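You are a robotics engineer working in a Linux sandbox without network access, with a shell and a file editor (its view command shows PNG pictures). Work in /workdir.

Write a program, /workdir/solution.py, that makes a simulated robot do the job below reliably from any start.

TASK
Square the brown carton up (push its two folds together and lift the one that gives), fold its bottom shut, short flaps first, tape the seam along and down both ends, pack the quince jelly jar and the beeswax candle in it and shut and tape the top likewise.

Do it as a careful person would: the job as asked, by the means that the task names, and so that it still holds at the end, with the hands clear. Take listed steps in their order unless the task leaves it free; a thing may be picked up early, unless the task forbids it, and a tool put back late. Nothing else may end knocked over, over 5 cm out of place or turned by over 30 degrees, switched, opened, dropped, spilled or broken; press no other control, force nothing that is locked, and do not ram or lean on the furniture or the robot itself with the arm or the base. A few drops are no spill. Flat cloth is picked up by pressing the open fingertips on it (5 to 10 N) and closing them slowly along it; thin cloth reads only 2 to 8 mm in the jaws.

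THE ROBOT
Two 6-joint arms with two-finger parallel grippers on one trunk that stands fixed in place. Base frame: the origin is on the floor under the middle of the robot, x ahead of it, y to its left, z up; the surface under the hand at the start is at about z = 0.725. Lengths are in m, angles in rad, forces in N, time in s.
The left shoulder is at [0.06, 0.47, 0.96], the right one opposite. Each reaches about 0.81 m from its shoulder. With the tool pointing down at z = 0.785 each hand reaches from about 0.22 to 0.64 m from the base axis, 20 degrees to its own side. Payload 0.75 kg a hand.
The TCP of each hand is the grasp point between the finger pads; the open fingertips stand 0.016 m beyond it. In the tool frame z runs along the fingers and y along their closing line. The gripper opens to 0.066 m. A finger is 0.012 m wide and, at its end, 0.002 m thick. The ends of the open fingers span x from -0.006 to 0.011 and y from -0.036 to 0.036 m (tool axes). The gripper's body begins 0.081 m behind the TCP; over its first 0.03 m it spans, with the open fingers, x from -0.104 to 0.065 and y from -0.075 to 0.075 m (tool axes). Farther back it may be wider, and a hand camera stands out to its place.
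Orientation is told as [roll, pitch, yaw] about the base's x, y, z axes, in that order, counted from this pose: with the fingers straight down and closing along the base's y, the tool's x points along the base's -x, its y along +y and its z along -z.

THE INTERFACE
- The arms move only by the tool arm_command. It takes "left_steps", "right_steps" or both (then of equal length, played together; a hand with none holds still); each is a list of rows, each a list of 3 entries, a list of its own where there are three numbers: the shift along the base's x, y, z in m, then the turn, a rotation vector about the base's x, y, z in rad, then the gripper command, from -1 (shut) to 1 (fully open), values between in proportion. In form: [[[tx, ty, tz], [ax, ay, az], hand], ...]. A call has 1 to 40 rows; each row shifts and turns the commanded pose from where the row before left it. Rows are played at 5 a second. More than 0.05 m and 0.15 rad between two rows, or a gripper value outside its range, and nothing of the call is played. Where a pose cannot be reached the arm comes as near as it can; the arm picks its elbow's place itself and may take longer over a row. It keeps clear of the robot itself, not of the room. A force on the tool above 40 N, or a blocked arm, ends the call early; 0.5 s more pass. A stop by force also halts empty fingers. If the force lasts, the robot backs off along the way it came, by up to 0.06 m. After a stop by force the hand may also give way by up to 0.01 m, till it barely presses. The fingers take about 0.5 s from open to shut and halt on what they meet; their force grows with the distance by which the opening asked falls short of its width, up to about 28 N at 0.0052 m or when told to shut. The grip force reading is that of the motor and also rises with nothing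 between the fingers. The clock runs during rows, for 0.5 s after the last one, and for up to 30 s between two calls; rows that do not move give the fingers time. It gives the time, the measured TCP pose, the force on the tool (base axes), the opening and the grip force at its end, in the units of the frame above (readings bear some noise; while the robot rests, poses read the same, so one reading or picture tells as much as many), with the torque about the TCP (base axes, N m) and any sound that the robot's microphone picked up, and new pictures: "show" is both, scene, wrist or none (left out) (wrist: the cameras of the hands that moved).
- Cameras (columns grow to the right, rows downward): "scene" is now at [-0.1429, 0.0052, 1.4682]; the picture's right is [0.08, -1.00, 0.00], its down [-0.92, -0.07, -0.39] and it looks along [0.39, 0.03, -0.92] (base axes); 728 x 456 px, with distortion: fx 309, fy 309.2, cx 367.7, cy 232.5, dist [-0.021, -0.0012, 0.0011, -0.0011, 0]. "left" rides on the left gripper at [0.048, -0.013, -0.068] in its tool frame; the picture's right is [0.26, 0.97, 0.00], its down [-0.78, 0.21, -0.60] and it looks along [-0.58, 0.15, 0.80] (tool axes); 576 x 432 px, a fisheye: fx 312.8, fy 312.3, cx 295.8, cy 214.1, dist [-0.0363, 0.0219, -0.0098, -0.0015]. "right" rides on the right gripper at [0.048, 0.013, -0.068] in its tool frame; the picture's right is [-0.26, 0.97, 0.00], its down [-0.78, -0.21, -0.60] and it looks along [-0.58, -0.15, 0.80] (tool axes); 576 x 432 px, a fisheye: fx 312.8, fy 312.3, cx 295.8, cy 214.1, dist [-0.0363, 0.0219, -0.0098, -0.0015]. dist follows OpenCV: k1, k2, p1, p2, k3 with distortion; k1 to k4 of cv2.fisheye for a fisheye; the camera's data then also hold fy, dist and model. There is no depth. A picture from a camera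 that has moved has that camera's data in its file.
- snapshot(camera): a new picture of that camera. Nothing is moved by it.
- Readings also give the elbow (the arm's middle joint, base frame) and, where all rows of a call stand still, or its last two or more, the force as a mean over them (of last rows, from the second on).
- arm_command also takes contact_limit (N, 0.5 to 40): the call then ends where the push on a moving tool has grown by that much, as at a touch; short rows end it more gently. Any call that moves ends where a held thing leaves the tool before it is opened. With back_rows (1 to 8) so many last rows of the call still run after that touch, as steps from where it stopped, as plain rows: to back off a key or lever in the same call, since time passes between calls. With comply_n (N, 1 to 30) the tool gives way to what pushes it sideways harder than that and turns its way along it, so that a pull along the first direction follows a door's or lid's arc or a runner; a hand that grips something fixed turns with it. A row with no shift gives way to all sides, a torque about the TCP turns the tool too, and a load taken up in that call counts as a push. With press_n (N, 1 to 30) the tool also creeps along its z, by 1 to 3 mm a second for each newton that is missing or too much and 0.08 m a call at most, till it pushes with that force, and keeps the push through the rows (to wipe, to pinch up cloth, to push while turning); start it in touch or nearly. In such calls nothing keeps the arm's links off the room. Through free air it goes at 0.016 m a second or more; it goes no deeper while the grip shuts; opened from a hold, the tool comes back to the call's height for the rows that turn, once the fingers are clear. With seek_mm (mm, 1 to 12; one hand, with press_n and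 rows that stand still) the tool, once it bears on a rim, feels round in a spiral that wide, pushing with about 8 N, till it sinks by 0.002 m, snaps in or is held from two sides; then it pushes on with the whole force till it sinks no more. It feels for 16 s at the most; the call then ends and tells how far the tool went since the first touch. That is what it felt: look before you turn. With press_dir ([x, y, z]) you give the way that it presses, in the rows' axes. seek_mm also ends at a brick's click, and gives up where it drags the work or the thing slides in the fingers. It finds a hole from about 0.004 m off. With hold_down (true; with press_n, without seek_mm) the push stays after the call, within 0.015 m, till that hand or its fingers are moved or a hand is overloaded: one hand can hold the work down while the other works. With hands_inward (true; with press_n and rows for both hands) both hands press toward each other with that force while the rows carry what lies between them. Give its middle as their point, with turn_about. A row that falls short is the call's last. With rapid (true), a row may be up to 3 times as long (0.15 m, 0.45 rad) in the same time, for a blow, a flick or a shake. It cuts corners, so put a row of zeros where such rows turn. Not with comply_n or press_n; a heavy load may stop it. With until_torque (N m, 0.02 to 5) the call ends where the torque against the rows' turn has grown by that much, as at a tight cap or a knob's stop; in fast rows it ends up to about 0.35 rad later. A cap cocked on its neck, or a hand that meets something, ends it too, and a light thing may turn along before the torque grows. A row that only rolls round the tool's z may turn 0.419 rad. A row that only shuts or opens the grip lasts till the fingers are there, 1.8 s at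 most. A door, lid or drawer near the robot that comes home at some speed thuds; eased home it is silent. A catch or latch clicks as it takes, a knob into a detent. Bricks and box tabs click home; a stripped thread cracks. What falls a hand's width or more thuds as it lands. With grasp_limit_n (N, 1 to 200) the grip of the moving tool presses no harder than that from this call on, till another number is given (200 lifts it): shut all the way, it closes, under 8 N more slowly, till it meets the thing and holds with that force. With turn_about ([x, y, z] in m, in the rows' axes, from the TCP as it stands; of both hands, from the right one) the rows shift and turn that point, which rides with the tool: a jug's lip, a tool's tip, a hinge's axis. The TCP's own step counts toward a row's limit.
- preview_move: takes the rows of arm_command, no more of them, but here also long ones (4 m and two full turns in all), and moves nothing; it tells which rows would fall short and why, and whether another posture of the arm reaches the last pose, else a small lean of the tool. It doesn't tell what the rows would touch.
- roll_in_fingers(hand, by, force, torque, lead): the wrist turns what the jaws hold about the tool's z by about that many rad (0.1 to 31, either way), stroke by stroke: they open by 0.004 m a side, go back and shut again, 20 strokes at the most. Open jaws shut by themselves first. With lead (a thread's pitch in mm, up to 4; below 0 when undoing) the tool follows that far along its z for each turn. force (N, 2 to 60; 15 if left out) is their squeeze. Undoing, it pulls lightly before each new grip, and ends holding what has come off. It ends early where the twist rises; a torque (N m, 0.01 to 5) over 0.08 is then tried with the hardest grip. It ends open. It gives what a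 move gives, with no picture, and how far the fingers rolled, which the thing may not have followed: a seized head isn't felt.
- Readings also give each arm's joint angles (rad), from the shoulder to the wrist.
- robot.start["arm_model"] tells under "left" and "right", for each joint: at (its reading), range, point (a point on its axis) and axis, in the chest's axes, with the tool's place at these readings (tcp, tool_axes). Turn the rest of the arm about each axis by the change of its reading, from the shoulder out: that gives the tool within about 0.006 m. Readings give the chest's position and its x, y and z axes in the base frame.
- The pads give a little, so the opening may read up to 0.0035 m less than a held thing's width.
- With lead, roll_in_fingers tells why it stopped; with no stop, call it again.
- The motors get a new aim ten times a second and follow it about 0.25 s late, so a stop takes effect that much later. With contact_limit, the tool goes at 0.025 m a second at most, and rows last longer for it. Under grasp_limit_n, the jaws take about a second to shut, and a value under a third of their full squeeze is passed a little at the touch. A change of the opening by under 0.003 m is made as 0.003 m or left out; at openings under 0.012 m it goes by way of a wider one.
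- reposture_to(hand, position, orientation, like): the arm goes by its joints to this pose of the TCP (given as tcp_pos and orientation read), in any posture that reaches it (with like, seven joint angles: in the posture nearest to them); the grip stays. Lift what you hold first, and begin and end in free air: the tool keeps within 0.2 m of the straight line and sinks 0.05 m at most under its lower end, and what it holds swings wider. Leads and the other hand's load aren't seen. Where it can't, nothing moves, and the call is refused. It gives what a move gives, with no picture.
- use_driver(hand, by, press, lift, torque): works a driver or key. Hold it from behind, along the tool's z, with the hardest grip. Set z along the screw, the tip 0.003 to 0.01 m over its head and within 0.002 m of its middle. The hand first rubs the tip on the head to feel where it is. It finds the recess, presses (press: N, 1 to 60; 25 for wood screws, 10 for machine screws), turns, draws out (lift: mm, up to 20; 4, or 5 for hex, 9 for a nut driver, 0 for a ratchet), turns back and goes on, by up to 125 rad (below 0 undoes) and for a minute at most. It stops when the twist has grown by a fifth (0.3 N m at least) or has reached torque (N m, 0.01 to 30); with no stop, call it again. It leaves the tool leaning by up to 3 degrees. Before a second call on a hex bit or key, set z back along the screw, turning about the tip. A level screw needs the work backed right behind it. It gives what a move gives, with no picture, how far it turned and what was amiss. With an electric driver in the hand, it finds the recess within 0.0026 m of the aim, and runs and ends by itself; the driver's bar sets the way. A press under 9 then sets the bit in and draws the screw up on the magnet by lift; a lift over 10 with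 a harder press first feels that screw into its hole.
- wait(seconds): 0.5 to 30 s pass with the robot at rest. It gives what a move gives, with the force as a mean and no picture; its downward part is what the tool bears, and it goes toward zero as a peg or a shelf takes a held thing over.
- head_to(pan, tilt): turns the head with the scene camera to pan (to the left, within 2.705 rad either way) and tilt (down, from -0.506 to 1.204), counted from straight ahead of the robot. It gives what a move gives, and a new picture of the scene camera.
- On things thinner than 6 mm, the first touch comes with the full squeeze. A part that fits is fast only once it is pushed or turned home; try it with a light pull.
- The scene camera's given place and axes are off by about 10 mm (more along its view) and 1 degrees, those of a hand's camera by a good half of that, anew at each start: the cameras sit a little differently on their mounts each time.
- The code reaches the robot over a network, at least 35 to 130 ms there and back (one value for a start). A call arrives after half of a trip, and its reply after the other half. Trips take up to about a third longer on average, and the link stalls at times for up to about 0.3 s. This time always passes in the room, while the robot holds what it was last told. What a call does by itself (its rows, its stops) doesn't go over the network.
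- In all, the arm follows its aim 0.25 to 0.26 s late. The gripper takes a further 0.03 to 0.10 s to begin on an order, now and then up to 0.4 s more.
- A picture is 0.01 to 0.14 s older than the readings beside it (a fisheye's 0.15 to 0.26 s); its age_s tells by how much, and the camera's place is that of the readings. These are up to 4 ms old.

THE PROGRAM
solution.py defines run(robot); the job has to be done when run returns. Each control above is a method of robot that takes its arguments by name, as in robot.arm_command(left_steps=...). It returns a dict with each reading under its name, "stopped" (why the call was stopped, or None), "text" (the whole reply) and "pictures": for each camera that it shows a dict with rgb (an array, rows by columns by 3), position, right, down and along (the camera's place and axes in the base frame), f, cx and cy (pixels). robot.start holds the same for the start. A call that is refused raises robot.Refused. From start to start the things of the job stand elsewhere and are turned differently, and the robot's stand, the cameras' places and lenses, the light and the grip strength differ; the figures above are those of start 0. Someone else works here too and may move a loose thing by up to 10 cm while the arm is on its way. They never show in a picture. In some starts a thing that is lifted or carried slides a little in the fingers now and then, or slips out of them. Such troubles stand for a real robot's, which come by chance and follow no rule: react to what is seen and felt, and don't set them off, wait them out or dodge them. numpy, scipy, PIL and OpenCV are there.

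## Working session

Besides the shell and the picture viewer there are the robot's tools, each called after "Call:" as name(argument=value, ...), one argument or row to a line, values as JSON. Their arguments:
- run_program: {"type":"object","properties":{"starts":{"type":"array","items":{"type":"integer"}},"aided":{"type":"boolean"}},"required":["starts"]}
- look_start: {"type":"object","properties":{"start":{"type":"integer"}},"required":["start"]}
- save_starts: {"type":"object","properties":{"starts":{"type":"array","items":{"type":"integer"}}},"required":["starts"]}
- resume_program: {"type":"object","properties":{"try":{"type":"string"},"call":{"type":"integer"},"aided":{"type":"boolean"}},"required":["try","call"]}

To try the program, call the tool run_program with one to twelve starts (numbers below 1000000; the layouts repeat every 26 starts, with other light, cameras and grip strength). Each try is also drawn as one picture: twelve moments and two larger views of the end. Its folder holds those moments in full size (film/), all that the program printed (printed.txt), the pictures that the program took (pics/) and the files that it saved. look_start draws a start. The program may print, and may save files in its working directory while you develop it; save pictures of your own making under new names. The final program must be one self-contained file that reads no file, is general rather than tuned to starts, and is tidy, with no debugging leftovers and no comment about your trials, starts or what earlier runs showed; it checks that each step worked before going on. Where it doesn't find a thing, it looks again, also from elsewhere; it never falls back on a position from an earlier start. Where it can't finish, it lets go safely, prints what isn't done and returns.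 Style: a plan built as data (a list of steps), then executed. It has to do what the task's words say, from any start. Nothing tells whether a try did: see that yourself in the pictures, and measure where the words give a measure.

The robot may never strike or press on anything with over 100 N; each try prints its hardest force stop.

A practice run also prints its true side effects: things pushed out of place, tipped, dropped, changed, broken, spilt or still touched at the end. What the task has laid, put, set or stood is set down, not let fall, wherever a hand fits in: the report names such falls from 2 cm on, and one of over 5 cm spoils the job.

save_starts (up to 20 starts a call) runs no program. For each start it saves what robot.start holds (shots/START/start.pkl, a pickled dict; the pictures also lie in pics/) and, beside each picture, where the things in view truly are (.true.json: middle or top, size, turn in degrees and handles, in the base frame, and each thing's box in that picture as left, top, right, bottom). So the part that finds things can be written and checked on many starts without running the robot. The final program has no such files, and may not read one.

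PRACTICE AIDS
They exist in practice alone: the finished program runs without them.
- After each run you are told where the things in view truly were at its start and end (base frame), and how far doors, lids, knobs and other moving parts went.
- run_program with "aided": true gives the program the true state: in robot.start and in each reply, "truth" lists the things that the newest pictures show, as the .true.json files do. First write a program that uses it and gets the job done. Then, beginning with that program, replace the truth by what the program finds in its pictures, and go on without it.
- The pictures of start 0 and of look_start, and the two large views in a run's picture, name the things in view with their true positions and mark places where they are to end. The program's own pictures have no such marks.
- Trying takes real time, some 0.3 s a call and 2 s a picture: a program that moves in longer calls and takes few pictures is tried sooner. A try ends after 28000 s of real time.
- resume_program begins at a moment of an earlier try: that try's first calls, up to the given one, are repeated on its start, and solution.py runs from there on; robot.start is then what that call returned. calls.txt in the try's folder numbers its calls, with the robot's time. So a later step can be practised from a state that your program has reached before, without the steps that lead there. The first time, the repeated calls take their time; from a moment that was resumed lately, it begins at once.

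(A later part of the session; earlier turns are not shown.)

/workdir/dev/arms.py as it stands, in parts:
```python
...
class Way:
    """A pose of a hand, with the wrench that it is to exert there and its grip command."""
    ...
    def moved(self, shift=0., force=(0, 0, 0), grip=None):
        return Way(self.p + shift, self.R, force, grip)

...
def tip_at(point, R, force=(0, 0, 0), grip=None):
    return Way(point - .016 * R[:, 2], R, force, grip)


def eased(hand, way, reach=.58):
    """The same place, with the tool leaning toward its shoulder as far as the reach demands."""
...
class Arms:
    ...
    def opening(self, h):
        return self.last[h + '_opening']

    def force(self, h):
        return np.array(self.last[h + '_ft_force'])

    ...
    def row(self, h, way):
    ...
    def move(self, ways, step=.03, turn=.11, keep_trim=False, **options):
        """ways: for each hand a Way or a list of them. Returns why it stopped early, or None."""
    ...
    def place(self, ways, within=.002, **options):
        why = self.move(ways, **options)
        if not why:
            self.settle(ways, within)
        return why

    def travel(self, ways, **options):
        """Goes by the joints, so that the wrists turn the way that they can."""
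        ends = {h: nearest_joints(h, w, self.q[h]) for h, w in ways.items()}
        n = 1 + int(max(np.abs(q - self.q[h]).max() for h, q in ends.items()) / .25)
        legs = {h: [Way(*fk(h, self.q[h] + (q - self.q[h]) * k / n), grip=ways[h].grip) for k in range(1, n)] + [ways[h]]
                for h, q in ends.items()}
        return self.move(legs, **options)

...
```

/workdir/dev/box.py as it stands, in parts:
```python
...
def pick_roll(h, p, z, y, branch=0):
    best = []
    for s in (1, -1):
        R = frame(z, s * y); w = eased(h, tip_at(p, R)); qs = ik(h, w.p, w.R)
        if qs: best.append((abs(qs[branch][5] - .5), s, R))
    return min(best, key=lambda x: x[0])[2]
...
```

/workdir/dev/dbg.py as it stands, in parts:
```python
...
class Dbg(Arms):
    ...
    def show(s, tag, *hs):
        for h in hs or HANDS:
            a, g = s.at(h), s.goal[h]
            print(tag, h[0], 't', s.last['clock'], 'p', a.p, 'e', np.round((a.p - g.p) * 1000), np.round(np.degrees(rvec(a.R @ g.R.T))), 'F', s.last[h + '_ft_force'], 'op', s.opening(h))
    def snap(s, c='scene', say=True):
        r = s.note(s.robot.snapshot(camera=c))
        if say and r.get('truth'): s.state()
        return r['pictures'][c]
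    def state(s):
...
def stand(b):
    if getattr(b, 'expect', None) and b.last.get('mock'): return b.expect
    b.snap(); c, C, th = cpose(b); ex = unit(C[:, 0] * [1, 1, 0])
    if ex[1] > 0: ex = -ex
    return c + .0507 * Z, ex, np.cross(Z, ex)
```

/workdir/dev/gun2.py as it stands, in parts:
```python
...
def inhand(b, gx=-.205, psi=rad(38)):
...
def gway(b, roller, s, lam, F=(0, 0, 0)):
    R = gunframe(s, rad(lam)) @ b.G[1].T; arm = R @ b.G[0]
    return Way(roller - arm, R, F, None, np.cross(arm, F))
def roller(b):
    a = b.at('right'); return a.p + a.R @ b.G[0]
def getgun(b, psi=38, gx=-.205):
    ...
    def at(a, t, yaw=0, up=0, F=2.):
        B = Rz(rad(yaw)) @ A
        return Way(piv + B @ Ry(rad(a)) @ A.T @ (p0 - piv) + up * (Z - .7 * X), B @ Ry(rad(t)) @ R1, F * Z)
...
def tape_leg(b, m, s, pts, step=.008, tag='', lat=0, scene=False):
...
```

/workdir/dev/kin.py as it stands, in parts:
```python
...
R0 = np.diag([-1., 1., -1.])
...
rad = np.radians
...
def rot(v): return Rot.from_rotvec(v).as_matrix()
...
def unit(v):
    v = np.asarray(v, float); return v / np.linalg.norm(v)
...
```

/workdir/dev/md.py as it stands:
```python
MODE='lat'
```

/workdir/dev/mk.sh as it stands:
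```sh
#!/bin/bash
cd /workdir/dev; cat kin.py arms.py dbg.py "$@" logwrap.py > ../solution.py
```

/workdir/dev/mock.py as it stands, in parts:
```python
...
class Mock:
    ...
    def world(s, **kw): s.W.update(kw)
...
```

View /workdir/v/a.png

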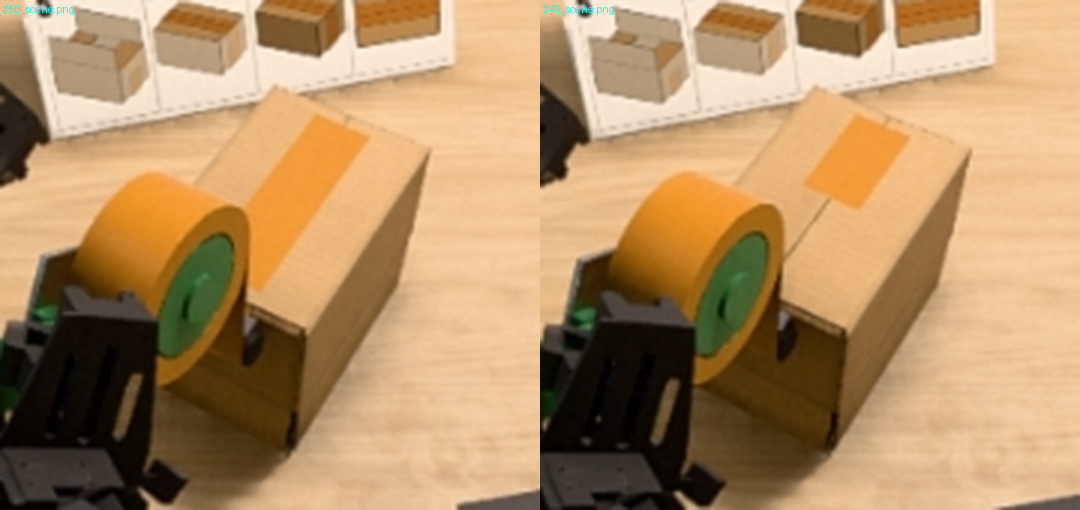

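```bash
cd /workdir/dev; cat > e41.py <<'E'
def run(robot):
    b = Dbg(robot); b.gun = 0
    m, ex, ey = stand(b); s = -ex; side = np.cross(s, Z)
    a = b.at('left')
    b.move({'left': [a.moved(), a.moved(.03 * Z)]}, step=.006)
    b.move({'left': a.moved(.05 * Z + .06 * s + .16 * side)}); b.snap()
    for k, x in enumerate(np.linspace(-.07, .08, 11)):
        if MODE == 'force': tape_leg(b, m, s, [(x, .016, 0, 1, -8 + k*.8)], .004, tag=str(8 - k*.8), lat=-.016)
        if MODE == 'lat': tape_leg(b, m, s, [(x, .016, 0, 1, -12)], .004, tag=str(k), lat=-.008 - .003 * k)
        if MODE == 'lam': tape_leg(b, m, s, [(x, .016, 6 * k, 1, -12)], .004, tag=str(k), lat=-.016)
    tape_leg(b, m, s, [(.085, .03, 10, 0, 0), (.11, .03, 55, 0, 0), (.15, 0, 55, 0, 0)], .008, tag='off', scene=True); b.state()
E
echo "MODE='force'" > md.py; ./mk.sh box.py gun2.py ord.py md.py e41.py
```

```text
(no output)
```

Call:
resume_program(
  try="runs/047_start1",
  call=175,
  aided=true,
)

```text
start 1: the program ran to its end; ended at 300 s after 29 calls; force stops 0; side effects: gift tape gun is still touched; picture: runs/053_start1/film.png
truly, at the start (base frame, m): brown carton middle [0.388, 0.061, 0.727], turned -83.0 degrees; quince jelly jar middle [0.427, 0.333, 0.763], turned -81.0 degrees; brown carton inside top [0.344, 0.055, 0.793], turned -83.0 degrees; beeswax candle middle [0.338, 0.319, 0.76], turned 9.0 degrees; brown carton back bottom flap middle [0.322, -0.079, 0.735], turned to 0.0 degrees (shut 90.0, open 0.0); brown carton back wall middle [0.405, -0.068, 0.735], turned to 178.0 degrees (shut 90.0, open 0.0); brown carton front bottom flap middle [0.305, 0.05, 0.727], turned to 0.0 degrees (shut 90.0, open 0.0); brown carton left bottom flap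 middle [0.304, 0.085, 0.733], turned to 0.0 degrees (shut 90.0, open 0.0); brown carton back top flap middle [0.488, -0.057, 0.735], turned to 0.0 degrees (shut 90.0, open 0.0); brown carton left wall middle [0.384, 0.096, 0.733], turned to 2.0 degrees (shut 90.0, open 0.0); brown carton front top flap middle [0.471, 0.072, 0.727], turned to 0.0 degrees (shut 90.0, open 0.0); brown carton left top flap middle [0.463, 0.106, 0.733], turned to 0.0 degrees (shut 90.0, open 0.0); gift tray middle [0.383, 0.326, 0.732], turned -81.0 degrees; green tape gun middle [0.35, -0.374, 0.754], turned 2.0 degrees; carton leaflet middle [0.774, -0.034, 0.858], turned -77.0 degrees
truly, at the end (base frame, m): brown carton middle [0.367, -0.118, 0.841], turned -32.0 degrees; quince jelly jar middle [0.427, 0.333, 0.763], turned -81.0 degrees; brown carton inside top [0.402, -0.061, 0.886], turned -32.0 degrees; beeswax candle middle [0.338, 0.319, 0.76], turned 9.0 degrees; green tape gun middle [0.213, 0.05, 1.021], turned -36.0 degrees; brown carton left bottom flap middle [0.344, -0.025, 0.881], turned to 101.8 degrees (shut 90.0, open 0.0); brown carton back bottom flap middle [0.421, -0.033, 0.892], turned to 90.3 degrees (shut 90.0, open 0.0); brown carton back wall middle [0.438, -0.005, 0.841], turned to 90.6 degrees (shut 90.0, open 0.0); brown carton left wall middle [0.316, -0.008, 0.841], turned to 89.4 degrees (shut 90.0, open 0.0); brown carton front bottom flap middle [0.384, -0.09, 0.893], turned to 89.1 degrees (shut 90.0, open 0.0); brown carton left top flap middle [0.316, -0.008, 0.762], turned to -0.1 degrees (shut 90.0, open 0.0); brown carton right bottom flap middle [0.462, -0.098, 0.881], turned to 102.2 degrees (shut 90.0, open 0.0); gift tray middle [0.383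, 0.326, 0.732], turned -81.0 degrees; brown carton front top flap middle [0.367, -0.117, 0.758], turned to 1.7 degrees (shut 90.0, open 0.0); brown carton right top flap middle [0.489, -0.115, 0.762], turned to -0.0 degrees (shut 90.0, open 0.0); carton leaflet middle [0.774, -0.034, 0.858], turned -77.0 degrees
truly, parts that move: brown carton back bottom flap turns from 90 (shut) to 0 (open) degrees: 0 at the start, 0 to 91.6 on the way, 90.3 at the end; brown carton back wall turns from 90 (shut) to 0 (open) degrees: 178 at the start, 90.6 to 178 on the way, 90.6 at the end; brown carton front bottom flap turns from 90 (shut) to 0 (open) degrees: 0 at the start, 0 to 92 on the way, 89.1 at the end; brown carton left bottom flap turns from 90 (shut) to 0 (open) degrees: 0 at the start, 0 to 114.5 on the way, 101.8 at the end; brown carton back top flap turns from 90 (shut) to 0 (open) degrees: 0 at the start, 0 to 0 on the way, 0 at the end; brown carton left wall turns from 90 (shut) to 0 (open) degrees: 2 at the start, 2 to 89.4 on the way, 89.4 at the end; brown carton front top flap turns from 90 (shut) to 0 (open) degrees: 0 at the start, 0 to 1.8 on the way, 1.7 at the end; brown carton left top flap turns from 90 (shut) to 0 (open) degrees: 0 at the start, -0.1 to 0 on the way, -0.1 at the end
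   TRUE wall 89 b[115 109 92 92] t[-0 0 2 ?] ton [0.367, -0.118, 0.841] y-32.0 t90
   TRUE wall 89 b[103 107 91 92] t[-0 0 2 ?] ton [0.367, -0.118, 0.841] y-32.0 t90
   )) heard: rip
8.0 read  -65 -15   15 | true  -62  -7   15 lam -3 tilt 3 | Fs -0.5 Fz 2.0 T -0.24 op 0.0216 
   )) heard: rip
7.2 read  -50 -15   15 | true  -48  -8   15 lam -2 tilt 2 | Fs -2.6 Fz 2.5 T -0.21 op 0.0216 
6.4 read  -35 -15   16 | true  -32  -9   15 lam -2 tilt 2 | Fs -1.7 Fz 3.1 T -0.27 op 0.0216 
   )) heard: rip
5.6 read  -20 -15   16 | true  -17  -7   15 lam -2 tilt 3 | Fs -1.0 Fz 0.1 T -0.15 op 0.0216 
   )) heard: rip
4.8 read   -5 -15   16 | true   -3  -5   16 lam -2 tilt 3 | Fs -2.0 Fz 0.4 T -0.18 op 0.0216 
4.0 read   11 -14   16 | true   12  -5   16 lam -2 tilt 3 | Fs -1.1 Fz -1.2 T -0.15 op 0.0216 
   )) heard: rip
3.1999999999999993 read   25 -16   16 | true   26  -4   16 lam -2 tilt 3 | Fs -1.2 Fz -1.3 T -0.14 op 0.0216 
2.3999999999999995 read   41 -16   16 | true   41  -5   16 lam -2 tilt 3 | Fs -0.5 Fz -0.8 T -0.16 op 0.0216 
1.5999999999999996 read   56 -17   17 | true   54  -6   16 lam -2 tilt 3 | Fs 0.2 Fz -1.7 T -0.07 op 0.0216 
0.7999999999999998 read   72 -16   17 | true   71  -4   16 lam -2 tilt 3 | Fs -1.8 Fz -2.4 T -0.10 op 0.0216 
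0.0 read   88 -16   17 | true   85  -6   16 lam -2 tilt 3 | Fs -1.1 Fz -3.4 T -0.08 op 0.0216 
   )) heard: snap
off read  150   0    6 | true  133  13    7 lam 56 tilt 3 | Fs -2.2 Fz -4.5 T -0.47 op 0.0216 
   TRUE wall 89 b[102 102 89 90] t[-0 0 2 ?] ton [0.367, -0.118, 0.841] y-32.0 t90
```

```bash
cd /workdir/dev; echo "MODE='lam'" > md.py; ./mk.sh box.py gun2.py ord.py md.py e41.py
```

```text
(no output)
```

Call:
resume_program(
  try="runs/047_start1",
  call=175,
  aided=true,
)

```text
start 1: the program ran to its end; ended at 315 s after 30 calls; force stops 0; side effects: gift tape gun is still touched; picture: runs/054_start1/film.png
truly, at the start (base frame, m): brown carton middle [0.388, 0.061, 0.727], turned -83.0 degrees; quince jelly jar middle [0.427, 0.333, 0.763], turned -81.0 degrees; brown carton inside top [0.344, 0.055, 0.793], turned -83.0 degrees; beeswax candle middle [0.338, 0.319, 0.76], turned 9.0 degrees; brown carton back bottom flap middle [0.322, -0.079, 0.735], turned to 0.0 degrees (shut 90.0, open 0.0); brown carton back wall middle [0.405, -0.068, 0.735], turned to 178.0 degrees (shut 90.0, open 0.0); brown carton front bottom flap middle [0.305, 0.05, 0.727], turned to 0.0 degrees (shut 90.0, open 0.0); brown carton left bottom flap middle [0.304, 0.085, 0.733], turned to 0.0 degrees (shut 90.0, open 0.0); brown carton back top flap middle [0.488, -0.057, 0.735], turned to 0.0 degrees (shut 90.0, open 0.0); brown carton left wall middle [0.384, 0.096, 0.733], turned to 2.0 degrees (shut 90.0, open 0.0); brown carton front top flap middle [0.471, 0.072, 0.727], turned to 0.0 degrees (shut 90.0, open 0.0); brown carton left top flap middle [0.463, 0.106, 0.733], turned to 0.0 degrees (shut 90.0, open 0.0); gift tray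 middle [0.383, 0.326, 0.732], turned -81.0 degrees; green tape gun middle [0.35, -0.374, 0.754], turned 2.0 degrees; carton leaflet middle [0.774, -0.034, 0.858], turned -77.0 degrees
truly, at the end (base frame, m): brown carton middle [0.367, -0.118, 0.841], turned -32.0 degrees; quince jelly jar middle [0.427, 0.333, 0.763], turned -81.0 degrees; brown carton inside top [0.402, -0.061, 0.886], turned -32.0 degrees; beeswax candle middle [0.338, 0.319, 0.76], turned 9.0 degrees; green tape gun middle [0.214, 0.05, 1.022], turned -36.0 degrees; brown carton left bottom flap middle [0.344, -0.025, 0.881], turned to 101.8 degrees (shut 90.0, open 0.0); brown carton back bottom flap middle [0.421, -0.033, 0.891], turned to 91.2 degrees (shut 90.0, open 0.0); brown carton back wall middle [0.439, -0.005, 0.841], turned to 90.6 degrees (shut 90.0, open 0.0); brown carton left wall middle [0.316, -0.007, 0.841], turned to 89.4 degrees (shut 90.0, open 0.0); brown carton front bottom flap middle [0.384, -0.089, 0.892], turned to 90.0 degrees (shut 90.0, open 0.0); brown carton left top flap middle [0.316, -0.007, 0.762], turned to -0.1 degrees (shut 90.0, open 0.0); brown carton right bottom flap middle [0.462, -0.098, 0.881], turned to 102.5 degrees (shut 90.0, open 0.0); gift tray middle [0.383, 0.326, 0.732], turned -81.0 degrees; brown carton front top flap middle [0.367, -0.117, 0.758], turned to 1.4 degrees (shut 90.0, open 0.0); brown carton right top flap middle [0.489, -0.115, 0.762], turned to -0.0 degrees (shut 90.0, open 0.0); carton leaflet middle [0.774, -0.034, 0.858], turned -77.0 degrees
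truly, parts that move: brown carton back bottom flap turns from 90 (shut) to 0 (open) degrees: 0 at the start, 0 to 91.6 on the way, 91.2 at the end; brown carton back wall turns from 90 (shut) to 0 (open) degrees: 178 at the start, 90.6 to 178 on the way, 90.6 at the end; brown carton front bottom flap turns from 90 (shut) to 0 (open) degrees: 0 at the start, 0 to 92 on the way, 90 at the end; brown carton left bottom flap turns from 90 (shut) to 0 (open) degrees: 0 at the start, 0 to 114.5 on the way, 101.8 at the end; brown carton back top flap turns from 90 (shut) to 0 (open) degrees: 0 at the start, 0 to 0 on the way, 0 at the end; brown carton left wall turns from 90 (shut) to 0 (open) degrees: 2 at the start, 2 to 89.4 on the way, 89.4 at the end; brown carton front top flap turns from 90 (shut) to 0 (open) degrees: 0 at the start, 0 to 1.8 on the way, 1.4 at the end; brown carton left top flap turns from 90 (shut) to 0 (open) degrees: 0 at the start, -0.1 to 0 on the way, -0.1 at the end
   TRUE wall 89 b[115 109 92 92] t[-0 0 2 ?] ton [0.367, -0.118, 0.841] y-32.0 t90
   TRUE wall 89 b[103 107 91 92] t[-0 0 2 ?] ton [0.367, -0.118, 0.841] y-32.0 t90
   )) heard: rip
0 read  -68 -13   14 | true  -62  -2   15 lam -3 tilt 4 | Fs -0.2 Fz 5.8 T -0.32 op 0.0216 
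1 read  -52 -12   15 | true  -48   2   15 lam 3 tilt 4 | Fs -2.0 Fz 6.6 T -0.13 op 0.0216 
   )) heard: rip
2 read  -41 -13   18 | true  -38   5   15 lam 10 tilt 5 | Fs -1.5 Fz 8.1 T 0.08 op 0.0216 
   )) heard: rip
3 read  -27 -12   18 | true  -30   6   14 lam 17 tilt 5 | Fs -1.1 Fz 7.8 T 0.34 op 0.0216 
4 read  -13 -12   18 | true  -21   7   15 lam 25 tilt 5 | Fs -1.6 Fz 8.7 T 0.56 op 0.0216 
5 read   -0 -11   15 | true  -15   8   14 lam 32 tilt 6 | Fs -2.2 Fz 6.0 T 0.69 op 0.0216 
   )) heard: rip, rip
6 read   23 -12   13 | true    7   8   14 lam 37 tilt 6 | Fs -1.9 Fz 3.0 T 0.54 op 0.0216 
   )) heard: rip
7 read   38 -12   11 | true   20   7   14 lam 43 tilt 6 | Fs -2.4 Fz 2.5 T 0.64 op 0.0216 
   )) heard: rip
8 read   56 -14   10 | true   38   6   12 lam 48 tilt 5 | Fs -0.4 Fz 2.8 T 0.59 op 0.0216 
9 read   70 -12    8 | true   50   8   13 lam 55 tilt 6 | Fs -2.2 Fz 2.2 T 0.61 op 0.0216 
   )) heard: rip
10 read   85 -13    7 | true   67   7   13 lam 60 tilt 5 | Fs -2.1 Fz 1.6 T 0.68 op 0.0216 
off read  149  -0    7 | true  132  15    9 lam 56 tilt 4 | Fs -3.4 Fz -3.5 T -0.45 op 0.0216 
   TRUE wall 89 b[102 103 90 91] t[-0 0 1 ?] ton [0.367, -0.118, 0.841] y-32.0 t90
```

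```bash
cd /workdir/dev; cat e37.py; echo; cat e38.py; echo; cat e39.py; echo; cat e40.py; cat ../runs/047_start1/printed.txt; cat ../runs/048_start1/printed.txt
```

```text
def run(robot):
    b = Dbg(robot); b.gun = 0
    inhand(b, psi=rad(37))
    m, ex, ey = stand(b); s = -ex; print(m, s); side = np.cross(s, Z)
    b.world(box=(m - .085 * Z, np.column_stack([ex, ey, Z]), np.array([.1035, .068, .085])))
    w = gway(b, m - .02 * s + .02 * Z, s, 0, 3 * s - 8 * Z); b.goal['right'] = w; b.row('right', w)
    b.order['left'] = b.at('left').moved(-.045 * Z + [-.003, .006, 0])
    a = b.at('left'); b.goal['left'] = a.moved(force=-20 * Z)
    b.move({'left': [a.moved(), a.moved(.02 * Z)]}, step=.006); b.snap()
    b.move({'left': a.moved(.05 * Z + .06 * s + .14 * side)}); b.snap()
    R = pick_roll('left', m - .05 * s + .04 * side, -side * np.sin(rad(45)) - Z * np.cos(rad(45)), side)
    push = lambda z, F=0, o=0: eased('left', tip_at(m - .05 * s + (.035 + o) * side + z * Z, R, -F * Z, -1))
    b.travel({'left': Way([.34, .2, 1.0], R, grip=-1)})
    tape_leg(b, m, s, [(.03, .02, 10, 3, -8), (.07, .02, 25, 3, -8)], .004, tag='top')
    b.move({'left': push(.05, 0, .05)}); b.move({'left': [push(.015), push(.004), push(0, 14)]}, step=.006); b.show('held', 'left')
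    tape_leg(b, m, s, [(.085, .02, 35, 3, -7), (.098, .016, 45, 2, -5)], .004, tag='corner')
    tape_leg(b, m, s, [(.105, .005, 50, -2, -3), (.105, -.01, 52, -3, -2)], .004, tag='round')
    tape_leg(b, m, s, [(.105, -.03, 52, -3, -2)], .004, tag='down')
    tape_leg(b, m, s, [(.105, -.06, 52, -3, -2)], .004, tag='down')
    for lam in (40, 30, 20, 10):
        tape_leg(b, m, s, [(.105 + max(0, 38 - lam) * .0004, -.06, lam, -3, -2)], .004, tag='cut')

def run(robot):
    b = Dbg(robot); b.gun = 0
    m, ex, ey = stand(b); s = -ex; print(m, s); side = np.cross(s, Z)
    b.world(box=(m - .085 * Z, np.column_stack([ex, ey, Z]), np.array([.1035, .068, .085])))
    a = b.at('left'); b.goal['left'] = a.moved(force=-23 * Z); b.row('left', b.goal['left'])
    getgun(b, 34)
    b.move({'right': gway(b, m - .15 * s + .0 * Z + .1 * np.cross(Z, s), s, -10)}, step=.02)
    b.place({'right': gway(b, m - .145 * s - .05 * Z, s, -10)}, step=.015); inhand(b)
    tape_leg(b, m, s, [(-.12, -.055, -10, 0, 0), (-.12, -.055, -10, 4, 0)], .004, tag='touch')
    tape_leg(b, m, s, [(-.12, 0, -10, 4, 2), (-.12, .012, -10, 2, 2)], .004, tag='edge')
    tape_leg(b, m, s, [(-.11, .018, -5, 2, 0), (-.1, .016, 0, 2, -4), (-.09, .016, 0, 2, -7)], .004, tag='top')
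    tape_leg(b, m, s, [(-.025, .016, 0, 2, -7)], .004, tag='top')
    b.move({'left': [a.moved(), a.moved(.02 * Z)]}, step=.006); b.snap()
    b.move({'left': a.moved(.05 * Z + .06 * s + .14 * side)}); b.snap()
    R = pick_roll('left', m - .05 * s + .04 * side, -side * np.sin(rad(45)) - Z * np.cos(rad(45)), side)
    push = lambda z, F=0, o=0: eased('left', tip_at(m - .05 * s + (.035 + o) * side + z * Z, R, -F * Z, -1))
    b.travel({'left': Way([.34, .2, 1.0], R, grip=-1)})
    tape_leg(b, m, s, [(.03, .016, 10, 2, -7), (.07, .016, 25, 2, -7)], .004, tag='top')
    b.move({'left': push(.05, 0, .05)}); b.move({'left': [push(.015), push(.004), push(0, 14)]}, step=.006); b.show('held', 'left')
    tape_leg(b, m, s, [(.085, .016, 35, 2, -6), (.098, .014, 45, 2, -4)], .004, tag='corner')
    tape_leg(b, m, s, [(.108, .005, 50, -1, -3), (.108, -.01, 52, -3, -2)], .004, tag='round')
    tape_leg(b, m, s, [(.108, -.03, 52, -3, -2)], .004, tag='down')
    tape_leg(b, m, s, [(.108, -.06, 52, -3, -2)], .004, tag='down')
    for lam in (40, 30, 20, 10):
        tape_leg(b, m, s, [(.108 + max(0, 38 - lam) * .0006, -.06, lam, -3, -2)], .004, tag='cut')

def run(robot):
    b = Dbg(robot); b.gun = 0
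    m, ex, ey = stand(b); s = -ex; print(m, s); side = np.cross(s, Z)
    tape_leg(b, m, s, [(.112, .012, 48, 2, -4)], .004, tag='corner')
    tape_leg(b, m, s, [(.122, .002, 50, 1, -4)], .004, tag='corner')
    tape_leg(b, m, s, [(.126, -.012, 50, 0, -3)], .004, tag='round')
    tape_leg(b, m, s, [(.124, -.015, 50, -3, -2)], .004, tag='in')
    tape_leg(b, m, s, [(.124, -.035, 50, -3, -2)], .004, tag='down')
    tape_leg(b, m, s, [(.124, -.06, 50, -3, -2)], .004, tag='down')
    for lam in (42, 36, 30, 24, 18):
        tape_leg(b, m, s, [(.124 + max(0, 38 - lam) * .0005, -.06, lam, -3, -2)], .004, tag='cut')
    tape_leg(b, m, s, [(.16, -.06, 25, 0, 0)], .004, tag='away')
    tape_leg(b, m, s, [(.18, -.0, 25, 0, 0)], .01, tag='away')

def run(robot):
    b = Dbg(robot); b.gun = 0
    m, ex, ey = stand(b); s = -ex; print(m, s); side = np.cross(s, Z)
    b.move({'right': [gway(b, m + .15 * s - .12 * side + .03 * Z, s, 10), gway(b, np.array([.4, -.35, .85]), -X, 0)]}, step=.02)
    b.move({'left': [b.goal['left'].moved(), eased('left', b.goal['left'].moved(.07 * Z + .05 * side))]}); b.snap()
    look(b, 'left', m + .05 * side + .2 * Z, m)
    look(b, 'left', m + .22 * s + .1 * Z, m + .1 * s - .03 * Z)
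    b.travel({'left': Way([.36, .2, 1.05], R0)})
   TRUE wall 89 b[112 106 92 91] t[-0 ? 2 0] ton [0.367, -0.118, 0.841] y-32.0 t90
[ 0.403 -0.062  0.892] [-0.849  0.529 -0.   ]
grip r t 238.4 p [ 0.287 -0.392  0.748] e [1. 1. 1.] [-0.  0.  1.] F [-0.4, 0.3, 1.6] op 0.022
   in hand: handle [-0.016 -0.003 -0.024] psi 39.0 d [ 0.766 -0.167  0.621] seen True
   in hand: handle [-0.012 -0.003 -0.022] psi 36.4 d [ 0.795 -0.154  0.586] seen True
touch roller [-0.119  0.001 -0.058] true [-0.109 -0.001 -0.053] lam -13.0 F [ 6.1 -0.8 -3.2] op 0.0216 
   TRUE wall 89 b[113 107 92 91] t[-0 ? 2 -0] ton [0.367, -0.118, 0.841] y-32.0 t90
   )) heard: rip
edge roller [-0.101 -0.007  0.02 ] true [-0.096 -0.006  0.022] lam -14.0 F [ 0.  -0.7 -5.3] op 0.0216 
   TRUE wall 89 b[113 108 92 91] t[-0 ? 2 -0] ton [0.367, -0.118, 0.841] y-32.0 t90
   )) heard: rip
top roller [-0.079  0.     0.015] true [-0.071  0.002  0.015] lam -4.0 F [3.6 0.7 2.5] op 0.0216 
   TRUE wall 89 b[113 108 92 92] t[-0 ? 2 -0] ton [0.367, -0.118, 0.841] y-32.0 t90
   )) heard: rip, rip
top roller [-0.014  0.001  0.016] true [-0.008  0.006  0.015] lam -3.0 F [2.3 1.4 2.2] op 0.0216 
   TRUE wall 89 b[113 108 92 92] t[-0 ? 2 -0] ton [0.367, -0.118, 0.841] y-32.0 t90
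   TRUE wall 89 b[111 108 92 92] t[-0 ? 2 0] ton [0.367, -0.118, 0.841] y-32.0 t90
   TRUE wall 89 b[111 108 92 92] t[-0 ? 2 0] ton [0.367, -0.118, 0.841] y-32.0 t90
   )) heard: rip, rip, rip, rip
top roller [0.083 0.    0.017] true [0.072 0.008 0.012] lam 23.0 F [-2.  -3.4  0. ] op 0.0216 
   TRUE wall 89 b[110 108 92 92] t[-0 ? 1 1] ton [0.367, -0.117, 0.841] y-32.0 t90
held l t 304.3 p [ 0.472 -0.05   0.906] e [ 6. -2.  4.] [ 1.  3. -1.] F [1.9, 1.4, 23.3] op 0.0
   )) heard: rip
corner roller [ 0.114 -0.     0.013] true [0.1   0.007 0.01 ] lam 43.0 F [-0.6 -3.1 -3.5] op 0.0216 
   TRUE wall 89 b[109 108 92 92] t[? ? 2 0] ton [0.367, -0.118, 0.841] y-32.0 t90
round roller [ 0.088 -0.002  0.012] true [0.072 0.004 0.009] lam 56.0 F [-1.4  0.   1. ] op 0.0216 
   TRUE wall 89 b[109 108 92 92] t[-0 ? 2 0] ton [0.367, -0.118, 0.841] y-32.0 t90
   )) heard: rip
down roller [ 0.082 -0.005  0.007] true [0.062 0.001 0.008] lam 60.0 F [-1.   0.1  4.9] op 0.022 
   TRUE wall 89 b[109 108 92 92] t[-0 ? 2 0] ton [0.367, -0.118, 0.841] y-32.0 t90
   )) heard: rip
down roller [ 0.077 -0.005 -0.018] true [0.045 0.005 0.007] lam 69.0 F [-1.3  1.6  5.5] op 0.024 
   TRUE wall 89 b[109 108 92 92] t[-0 ? 2 0] ton [0.367, -0.118, 0.841] y-32.0 t90
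cut roller [ 0.076 -0.009 -0.018] true [0.034 0.008 0.009] lam 59.0 F [-0.9  4.   6.4] op 0.0248 
   TRUE wall 89 b[109 108 92 92] t[? ? 2 -0] ton [0.367, -0.118, 0.841] y-32.0 t90
cut roller [ 0.075 -0.011 -0.017] true [0.027 0.011 0.008] lam 51.0 F [-0.3  4.2  8.8] op 0.0252 
   TRUE wall 89 b[109 108 92 92] t[-0 ? 2 -0] ton [0.367, -0.118, 0.841] y-32.0 t90
cut roller [ 0.074 -0.008 -0.023] true [0.009 0.028 0.01 ] lam 46.0 F [0.3 3.  8.7] op 0.0272 
   TRUE wall 89 b[109 108 92 92] t[-0 ? 2 -1] ton [0.366, -0.119, 0.841] y-32.0 t90
cut roller [ 0.079 -0.013 -0.021] true [0.003 0.036 0.01 ] lam 40.0 F [ 0.8  3.7 13.7] op 0.028 
   TRUE wall 89 b[109 108 92 92] t[-0 ? 3 -1] ton [0.366, -0.119, 0.841] y-32.0 t90
   TRUE wall 89 b[108 108 92 92] t[-0 0 2 ?] ton [0.367, -0.118, 0.841] y-32.0 t90
[ 0.403 -0.062  0.892] [-0.849  0.529 -0.   ]
corner roller [0.132 0.    0.006] true [0.119 0.012 0.005] lam 45.0 F [-0.6 -2.5 -3.8] op 0.0216 
   TRUE wall 89 b[108 108 92 92] t[? 0 2 ?] ton [0.367, -0.118, 0.841] y-32.0 t90
corner roller [ 0.135  0.    -0.004] true [ 0.121  0.014 -0.005] lam 47.0 F [ 0.4 -3.7 -5.3] op 0.0216 
   TRUE wall 89 b[108 108 92 92] t[-0 0 2 ?] ton [0.367, -0.118, 0.841] y-32.0 t90
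round roller [ 0.134  0.002 -0.014] true [ 0.121  0.014 -0.016] lam 48.0 F [ 0.   0.9 -2.4] op 0.0216 
   TRUE wall 89 b[108 108 92 92] t[-0 0 2 ?] ton [0.367, -0.118, 0.841] y-32.0 t90
in roller [ 0.131  0.    -0.015] true [ 0.121  0.011 -0.02 ] lam 47.0 F [-2.8  2.4 -3.1] op 0.0216 
   TRUE wall 89 b[108 108 92 92] t[-0 0 2 ?] ton [0.367, -0.118, 0.841] y-32.0 t90
down roller [ 0.131  0.001 -0.034] true [ 0.122  0.012 -0.039] lam 47.0 F [-2.6  2.1 -2. ] op 0.0216 
   TRUE wall 89 b[108 108 92 92] t[-0 0 2 ?] ton [0.367, -0.118, 0.841] y-32.0 t90
down roller [ 0.131  0.001 -0.06 ] true [ 0.122  0.013 -0.064] lam 46.0 F [-3.   1.2 -3.3] op 0.022 
   TRUE wall 89 b[107 108 92 92] t[-0 0 2 -0] ton [0.367, -0.118, 0.841] y-32.0 t90
   )) heard: snap
cut roller [ 0.13   0.002 -0.061] true [ 0.123  0.013 -0.065] lam 40.0 F [-2.8  5.5 -4. ] op 0.022 
   TRUE wall 89 b[107 108 92 92] t[-0 0 2 -0] ton [0.367, -0.118, 0.841] y-32.0 t90
cut roller [ 0.134  0.001 -0.057] true [ 0.128  0.01  -0.061] lam 34.0 F [-4.2  6.2 -2.4] op 0.022 
   TRUE wall 89 b[107 108 92 92] t[-0 0 2 ?] ton [0.367, -0.118, 0.841] y-32.0 t90
cut roller [ 0.139 -0.    -0.054] true [ 0.131  0.006 -0.058] lam 28.0 F [-4.6  6.9 -2.6] op 0.022 
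   TRUE wall 89 b[107 108 92 92] t[-0 0 2 ?] ton [0.367, -0.118, 0.841] y-32.0 t90
cut roller [ 0.144 -0.001 -0.052] true [ 0.139  0.007 -0.055] lam 22.0 F [-4.5  4.6  0.1] op 0.022 
   TRUE wall 89 b[107 108 92 92] t[-0 0 2 ?] ton [0.367, -0.118, 0.841] y-32.0 t90
cut roller [ 0.149 -0.003 -0.049] true [ 0.144  0.004 -0.052] lam 15.0 F [-3.5  5.6  0.3] op 0.022 
   TRUE wall 89 b[107 108 92 92] t[-0 0 2 ?] ton [0.367, -0.118, 0.841] y-32.0 t90
away roller [ 0.16  -0.    -0.052] true [ 0.154  0.006 -0.055] lam 23.0 F [ 0.6 -3.2 -4.8] op 0.022 
   TRUE wall 89 b[107 108 92 92] t[-0 0 2 ?] ton [0.367, -0.118, 0.841] y-32.0 t90
away roller [ 0.18  -0.002  0.007] true [0.177 0.006 0.003] lam 23.0 F [ 0.5 -1.8 -5.5] op 0.022 
   TRUE wall 89 b[107 108 92 92] t[-0 0 2 ?] ton [0.367, -0.118, 0.841] y-32.0 t90
```

```bash
cd /workdir/dev; cat > tape.py <<'E'
def true_roller(b):
    b.snap('right', False)
    if b.last.get('mock'): return roller(b), 0
    g = b.T['green tape gun']; d = unit(np.array(g['centre']) - g['handles'][0]); a = b.at('right')
    y = -a.R[:, 1]; z = unit(np.cross(d, y)); x = rot(-z * np.arcsin(.185)) @ d
    return np.array(g['handles'][0]) + .237 * x - .0275 * np.cross(z, x) + .0055 * z, x
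class Pass:
    def __init__(t, b, m, s): t.b, t.m, t.s, t.gz, t.bias = b, m, s, np.cross(Z, s), np.zeros(3)
    def way(t, a, z, lam, fs=0, fz=0, lat=0): return gway(t.b, t.m + a * t.s + z * Z + lat * t.gz - t.bias, t.s, lam, fs * t.s + fz * Z)
    def leg(t, tag, pts, step=.004, fix=None, scene=False):
        b = t.b; why = b.move({'right': [t.way(*p) for p in pts]}, step=step, turn=.06)
        r = roller(b); tr, x = true_roller(b); F = b.force('right')
        f = lambda v: '%4.0f %3.0f %4.0f' % (v @ t.s * 1e3, v @ t.gz * 1e3, v[2] * 1e3)
        print(tag, 'read', f(r + t.bias - t.m), '| true', f(tr - t.m), 'lam %.0f tilt %.0f' % (np.degrees(np.arctan2(-x @ t.s, -x[2])), np.degrees(x @ t.gz)) if np.any(x) else '', '| Fs %.1f Fz %.1f T %.2f' % (F @ t.s, F[2], b.last['right_ft_torque'] @ t.gz), 'op', b.opening('right'), why or '')
        if fix == 'all': t.bias = tr - r
        if fix == 'lat': t.bias = t.bias + t.gz * ((tr - r - t.bias) @ t.gz)
        if scene: b.snap(say=False)
E
cat > e42.py <<'E'
def run(robot):
    b = Dbg(robot); b.gun = 0
    m, ex, ey = stand(b); s = -ex; print(m, s); side = np.cross(s, Z)
    b.world(box=(m - .085 * Z, np.column_stack([ex, ey, Z]), np.array([.1035, .068, .085])))
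    a = b.at('left'); b.goal['left'] = a.moved(force=-23 * Z); b.row('left', b.goal['left'])
    getgun(b, 36, -.198); P = Pass(b, m, s)
    b.move({'right': P.way(-.15, 0, -10, lat=.1)}, step=.02)
    b.place({'right': P.way(-.145, -.05, -10)}, step=.015); inhand(b)
    P.leg('near', [(-.14, -.06, -10)], fix='all', scene=True)
    P.leg('touch', [(-.1155, -.06, -10), (-.1155, -.06, -10, 5, 0)], fix='lat', scene=True)
    for z in (-.045, -.03, -.015, 0): P.leg('up', [(-.1155, z, -10, 5, 1)], .003)
    P.leg('edge', [(-.113, .009, -10, 3, 0), (-.105, .013, -5, 1.5, -3), (-.095, .013, 0, 1, -9)], .003, fix='lat', scene=True)
    P.leg('top', [(-.03, .013, 0, 1, -10)], fix='lat', scene=True)
    b.move({'left': [a.moved(), a.moved(.02 * Z)]}, step=.006)
    b.move({'left': a.moved(.05 * Z + .06 * s + .14 * side)}); b.snap()
    R = pick_roll('left', m - .05 * s + .04 * side, -side * np.sin(rad(45)) - Z * np.cos(rad(45)), side)
    push = lambda z, F=0, o=0: eased('left', tip_at(m - .05 * s + (.035 + o) * side + z * Z, R, -F * Z, -1))
    b.travel({'left': Way([.34, .2, 1.0], R, grip=-1)})
    P.leg('top', [(.03, .013, 15, 1, -9)], fix='lat')
    P.leg('top', [(.075, .013, 35, 1, -8)], fix='all', scene=True)
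    b.move({'left': push(.05, 0, .05)}); b.move({'left': [push(.015), push(.004), push(0, 16)]}, step=.006); b.show('held', 'left')
    P.leg('corner', [(.1, .013, 50, 1, -6)], .003, fix='lat')
    P.leg('corner', [(.112, .009, 55, 1, -4), (.118, -.002, 55, 0, -2), (.118, -.008, 55, -1, -2)], .003, fix='lat', scene=True)
    P.leg('in', [(.1155, -.01, 55, -5, -2)], .003)
    for z in (-.025, -.04, -.055, -.065): P.leg('down', [(.1155, z, 55, -5, -2)], .003, fix='lat')
    for lam in (46, 38, 30):
        P.leg('cut', [(.1155 + max(0, 38 - lam) * .0005, -.065, lam, -3, -1)])
    P.leg('away', [(.16, -.06, 30)], .006); P.leg('away', [(.18, .02, 25)], .01)
    b.move({'right': [P.way(.15, .03, 10, lat=.12), gway(b, np.array([.4, -.35, .85]), -X, 0)]}, step=.02)
    b.move({'left': [b.goal['left'].moved(), eased('left', b.goal['left'].moved(.07 * Z + .05 * side))]})
    b.travel({'left': Way([.36, .2, 1.05], R0)}); b.snap()
E
./mk.sh box.py gun2.py tape.py e42.py; python3 mock.py runs/047_start1 0 2>&1 | tail -50 | cut -c1-200
```

```text
Traceback (most recent call last):
  File "/workdir/dev/mock.py", line 70, in <module>
    runpy.run_path('/workdir/solution.py')['run'](Mock(sys.argv[1], int(sys.argv[2]) if len(sys.argv) > 2 else None))
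                                                  ~~~~^^^^^^^^^^^^^^^^^^^^^^^^^^^^^^^^^^^^^^^^^^^^^^^^^^^^^^^^^^^^^^
  File "/workdir/dev/mock.py", line 16, in __init__
    log = pickle.load(open(src + '/log.pkl', 'rb')); st = {}
                      ~~~~^^^^^^^^^^^^^^^^^^^^^^^^
FileNotFoundError: [Errno 2] No such file or directory: 'runs/047_start1/log.pkl'
```

```bash
cd /workdir/dev; cat mock.py; cat geo.py; python3 mock.py ../runs/047_start1 0 2>&1 | tail -50 | cut -c1-200
```

```text
"""Kinematic dry run: python3 mock.py RUNDIR CALL  |  python3 mock.py shots/N"""
import sys, pickle, runpy, copy, json, os
sys.path.insert(0, '/workdir/dev')
from geo import *
GP = gun_pts()
class Mock:
    mock = True
    class Refused(Exception): pass
    def __init__(s, src, call=None):
        s.truth = {}
        if call is None:
            st = pickle.load(open(src + '/start.pkl', 'rb'))
            for c in ('scene', 'left', 'right'):
                for t in json.load(open(f'{src}/pics/000_{c}.true.json'))['things']: s.truth[t['name']] = t
        else:
            log = pickle.load(open(src + '/log.pkl', 'rb')); st = {}
            for n, kw, r in log[:call + 1 if call >= 0 else None]:
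                st.update(r)
                for t in r.get('truth') or []: s.truth[t['name']] = t
        s.st = st; st['truth'] = list(s.truth.values()); s.start = copy.deepcopy(st); s.n = 0
        s.pose = {h: (np.array(st[h + '_tcp_pos']), rpy2R(st[h + '_orientation'])) for h in SH}
    def reply(s): s.n += 1; s.st['stopped'] = None; s.st['text'] = ''; s.st['mock'] = True; s.st['pictures'] = {'scene': None, 'left': None, 'right': None}; r = copy.deepcopy(s.st); r['pictures'] = {c: {} for c in r['pictures']}; return r
    W = {}
    def world(s, **kw): s.W.update(kw)
    def clash(s, worst):
        P = {h: arm_pts(h, joints(s.st, h), s.st[h + '_opening']) for h in SH}; d = {}
        far = {h: P[h][np.linalg.norm(P[h] - s.pose[h][0], axis=1) > .045] for h in SH}
        d['hands'] = dpts(P['left'], P['right'])
        for h in SH:
            d[h + '-board'] = dboard(P[h]); d[h + '-table'] = far[h][:, 2].min() - .725
            for n, b in s.W.items():
                if n != 'gun' and b is not None: d[h + '-' + n] = dbox(far[h], *b)
        if s.W.get('gun') is not None:
            p, R = s.pose['right']; o, G = s.W['gun']; g = p + (o + GP @ G.T) @ R.T
            d['gun-left'] = dpts(g, P['left']); d['gun-board'] = dboard(g); body = GP[:, 0] < -.03
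            d['gun-table'] = g[:, 2].min() - .725
            for n, b in s.W.items():
                if n != 'gun' and b is not None: d['gun-' + n] = dbox(g[body], *b)
        for k, v in d.items(): worst[k] = min(worst.get(k, 9), v)
    def arm_command(s, **kw):
        hs = [h for h in SH if kw.get(h + '_steps')]; bad = {}; worst = {}
        n = len(kw[hs[0] + '_steps']); assert n <= 40
        for i in range(n):
            for h in hs:
                t, a, g = kw[h + '_steps'][i]; p, R = s.pose[h]; q = joints(s.st, h)
                assert np.linalg.norm(t) <= .05 and np.linalg.norm(a) <= .15 and -1 <= g <= 1, (t, a, g)
                p = p + t; R = rot(a) @ R; qs = ik(h, p, R)
                if not qs: bad[h] = ('reach', p)
                else:
                    q1 = min(qs, key=lambda x: np.abs(x - q).sum())
                    if margin(q1) < 0 or np.abs(q1 - q).max() > .6: bad[h] = ('limit/jump', np.degrees(q).round(), np.degrees(q1).round())
                    q = q1; worst[h + '-limit'] = min(worst.get(h + '-limit', 9), margin(q) / 5); worst[h + '-q5'] = min(worst.get(h + '-q5', 9), abs(q[4]) / 10)
                s.pose[h] = p, R; s.st[h + '_tcp_pos'] = np.round(p, 4).tolist(); s.st[h + '_orientation'] = R2rpy(R).tolist(); s.st[h + '_joint angles'] = np.insert(q, 2, 0).tolist()
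                s.st[h + '_opening'] = round((g + 1) * .033, 4)
            s.clash(worst)
        if bad: print('!!!!!!', bad)
        near = {k: round(float(v), 3) for k, v in worst.items() if v < float(os.environ.get('NEAR', .015)) and (k.split('-')[0] not in SH or k.split('-')[0] in hs)}
        if near:
            import traceback
            st = [f for f in traceback.extract_stack() if 'solution' in f.filename and f.name not in ('move', 'f', 'place', 'travel', 'settle', 'shift')]
            print('   ## near', f'{st[-1].name}:{st[-1].lineno}', near)
        s.st['clock'] = round(s.st['clock'] + .5 + .2 * n, 1)
        return s.reply()
    def reposture_to(s, hand, position, orientation, like):
        s.pose[hand] = np.array(position), rpy2R(orientation); s.st[hand + '_tcp_pos'] = position; s.st[hand + '_orientation'] = orientation; s.st[hand + '_joint angles'] = like
        if margin(np.delete(like, 2)) < 0: print('!!!!! post', hand, np.degrees(like).round())
        return s.reply()
    def __getattr__(s, n): return lambda **kw: s.reply()
if __name__ == '__main__':
    runpy.run_path('/workdir/solution.py')['run'](Mock(sys.argv[1], int(sys.argv[2]) if len(sys.argv) > 2 else None))
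"""Point models of hands, arms and the gun, for designing poses."""
from kin import *
def boxpts(lo, hi, n=(3, 3, 3)):
    return np.array(np.meshgrid(*[np.linspace(a, b, k) for a, b, k in zip(lo, hi, n)])).reshape(3, -1).T
def hand_pts(op=0.):
    P = []
    for d in np.linspace(0, .09, 10):
        for s in (-1, 1):
            for x in (-.006 - d * .2, .006 + d * .2):
                P += [[x, s * op / 2, .016 - d], [x, s * min(op / 2 + .002 + d * .5, .075), .016 - d]]
    P = [np.array(P), boxpts([-.033, -.075, -.104], [.025, .075, -.079], (3, 9, 2)), boxpts([.035, -.025, -.094], [.065, .03, -.07], (2, 3, 2)),
         boxpts([-.125, -.045, -.149], [-.045, .045, -.104], (5, 5, 3))]
    a = np.linspace(0, 2 * np.pi, 10, endpoint=False)
    P += [np.c_[.036 * np.cos(a), .036 * np.sin(a), z + 0 * a] for z in np.linspace(-.11, -.23, 7)]
    return np.vstack(P)
def arm_pts(h, q, op=0.):
    p, F, pts, _ = fk(h, q, True); el, wr = pts[2], pts[4]
    d = unit(wr - el); u = unit(np.cross(d, Z + .01)); v = np.cross(d, u); a = np.linspace(0, 2 * np.pi, 8, endpoint=False)
    fore = np.vstack([el + (wr - el) * k + .036 * (np.outer(np.cos(a), u) + np.outer(np.sin(a), v)) for k in np.linspace(0, 1, 12)])
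    return np.vstack([p + hand_pts(op) @ F.T, fore])
def gun_pts():
    a = np.linspace(0, 2 * np.pi, 20, endpoint=False); P = []
    for z in (-.029, 0, .025):
        P += [np.c_[.012 * np.cos(a[::2]), .012 * np.sin(a[::2]), z + 0 * a[::2]], np.c_[-.11 + .055 * np.cos(a), .058 + .055 * np.sin(a), z + 0 * a], [[-.014, .026, z]]]
    P += [boxpts([-.295, .023, -.015], [-.174, .045, .015], (8, 2, 2)), [[-.174 * k, -.008 + .03 * k, -.029] for k in np.linspace(0, 1, 10)]]
    return np.vstack(P)
def dbox(P, c, A, half):
    d = np.abs((P - c) @ A) - half
    return (np.linalg.norm(np.maximum(d, 0), axis=1) + np.minimum(d.max(1), 0)).min()
def dboard(P): return dbox(P, np.array([-.1, 0, .733]), np.eye(3), np.array([.3, .7, .1]))
def dpts(P, Q):
    from scipy.spatial import cKDTree
    return cKDTree(P).query(Q)[0].min()
   TRUE wall 89 b[112 106 92 91] t[-0 ? 2 0] ton [0.366, -0.118, 0.841] y-32.0 t90
[ 0.402 -0.062  0.892] [-0.849  0.529 -0.   ]
grip r t 236.0 p [ 0.293 -0.393  0.745] e [ 0. -0. -2.] [-0.  0.  0.] F [-1.2, -0.7, -1.3] op 0.0
   ## near getgun:386 {'right-limit': 0.01}
near read -140  -2  -51 | true -140  -2  -51  | Fs 0.6 Fz -1.3 T 0.04 op 0.0 
   ## near leg:428 {'gun-box': -0.01}
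touch read  -79  -9  -48 | true  -79  -9  -48  | Fs 0.6 Fz -1.3 T 0.04 op 0.0 
   ## near leg:428 {'gun-box': -0.002}
up read  -81 -12  -26 | true  -81 -12  -26  | Fs 0.6 Fz -1.3 T 0.04 op 0.0 
up read  -80 -12  -11 | true  -80 -12  -11  | Fs 0.6 Fz -1.3 T 0.04 op 0.0 
up read  -80 -11    4 | true  -80 -11    4  | Fs 0.6 Fz -1.3 T 0.04 op 0.0 
up read  -80 -11   19 | true  -80 -11   19  | Fs 0.6 Fz -1.3 T 0.04 op 0.0 
edge read  -89   8    2 | true  -89   8    2  | Fs 0.6 Fz -1.3 T 0.04 op 0.0 
top read  -25  10   -0 | true  -25  10   -0  | Fs 0.6 Fz -1.3 T 0.04 op 0.0 
   TRUE wall 89 b[112 106 92 91] t[-0 ? 2 0] ton [0.366, -0.118, 0.841] y-32.0 t90
top read   39  11   -1 | true   39  11   -1  | Fs 0.6 Fz -1.3 T 0.04 op 0.0 
top read   89   4   -5 | true   89   4   -5  | Fs 0.6 Fz -1.3 T 0.04 op 0.0 
!!!!!! {'left': ('reach', array([ 0.5  , -0.018,  0.985]))}
!!!!!! {'left': ('reach', array([ 0.468, -0.052,  0.892]))}
held l t 304.2 p [ 0.468 -0.052  0.892] e [  3.  -5. -10.] [ 8.  5. -3.] F [-2.0, 1.1, 25.4] op 0.0
corner read  112   3   -2 | true  112   3   -2  | Fs 0.6 Fz -1.3 T 0.04 op 0.0 
corner read  113   3  -15 | true  113   3  -15  | Fs 0.6 Fz -1.3 T 0.04 op 0.0 
in read   89   2   -3 | true   89   2   -3  | Fs 0.6 Fz -1.3 T 0.04 op 0.0 
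down read   87   4  -27 | true   87   4  -27  | Fs 0.6 Fz -1.3 T 0.04 op 0.0 
down read   87   4  -42 | true   87   4  -42  | Fs 0.6 Fz -1.3 T 0.04 op 0.0 
   ## near leg:428 {'gun-box': 0.012}
down read   87   4  -58 | true   87   4  -58  | Fs 0.6 Fz -1.3 T 0.04 op 0.0 
   ## near leg:428 {'gun-box': 0.009}
down read   87   4  -68 | true   87   4  -68  | Fs 0.6 Fz -1.3 T 0.04 op 0.0 
   ## near leg:428 {'gun-box': 0.012}
cut read   98   2  -58 | true   98   2  -58  | Fs 0.6 Fz -1.3 T 0.04 op 0.0 
   ## near leg:428 {'gun-box': 0.012}
cut read   96   2  -58 | true   96   2  -58  | Fs 0.6 Fz -1.3 T 0.04 op 0.0 
   ## near leg:428 {'gun-box': 0.012}
cut read   99   2  -58 | true   99   2  -58  | Fs 0.6 Fz -1.3 T 0.04 op 0.0 
   ## near leg:428 {'gun-box': 0.007}
away read  160  -1  -59 | true  160  -1  -59  | Fs 0.6 Fz -1.3 T 0.04 op 0.0 
away read  179  -2   33 | true  179  -2   33  | Fs 0.6 Fz -1.3 T 0.04 op 0.0 
!!!!!! {'left': ('reach', array([ 0.5  , -0.016,  1.02 ]))}
!!!!!! {'left': ('reach', array([0.472, 0.009, 1.026]))}
   TRUE wall 89 b[112 106 92 91] t[-0 ? 2 0] ton [0.366, -0.118, 0.841] y-32.0 t90
```

```bash
cd /workdir/dev; sed -i 's/m - .05 \* s + (.035 + o)/m - .04 * s + (.04 + o)/' e42.py; ./mk.sh box.py gun2.py tape.py e42.py
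```

```text
(no output)
```

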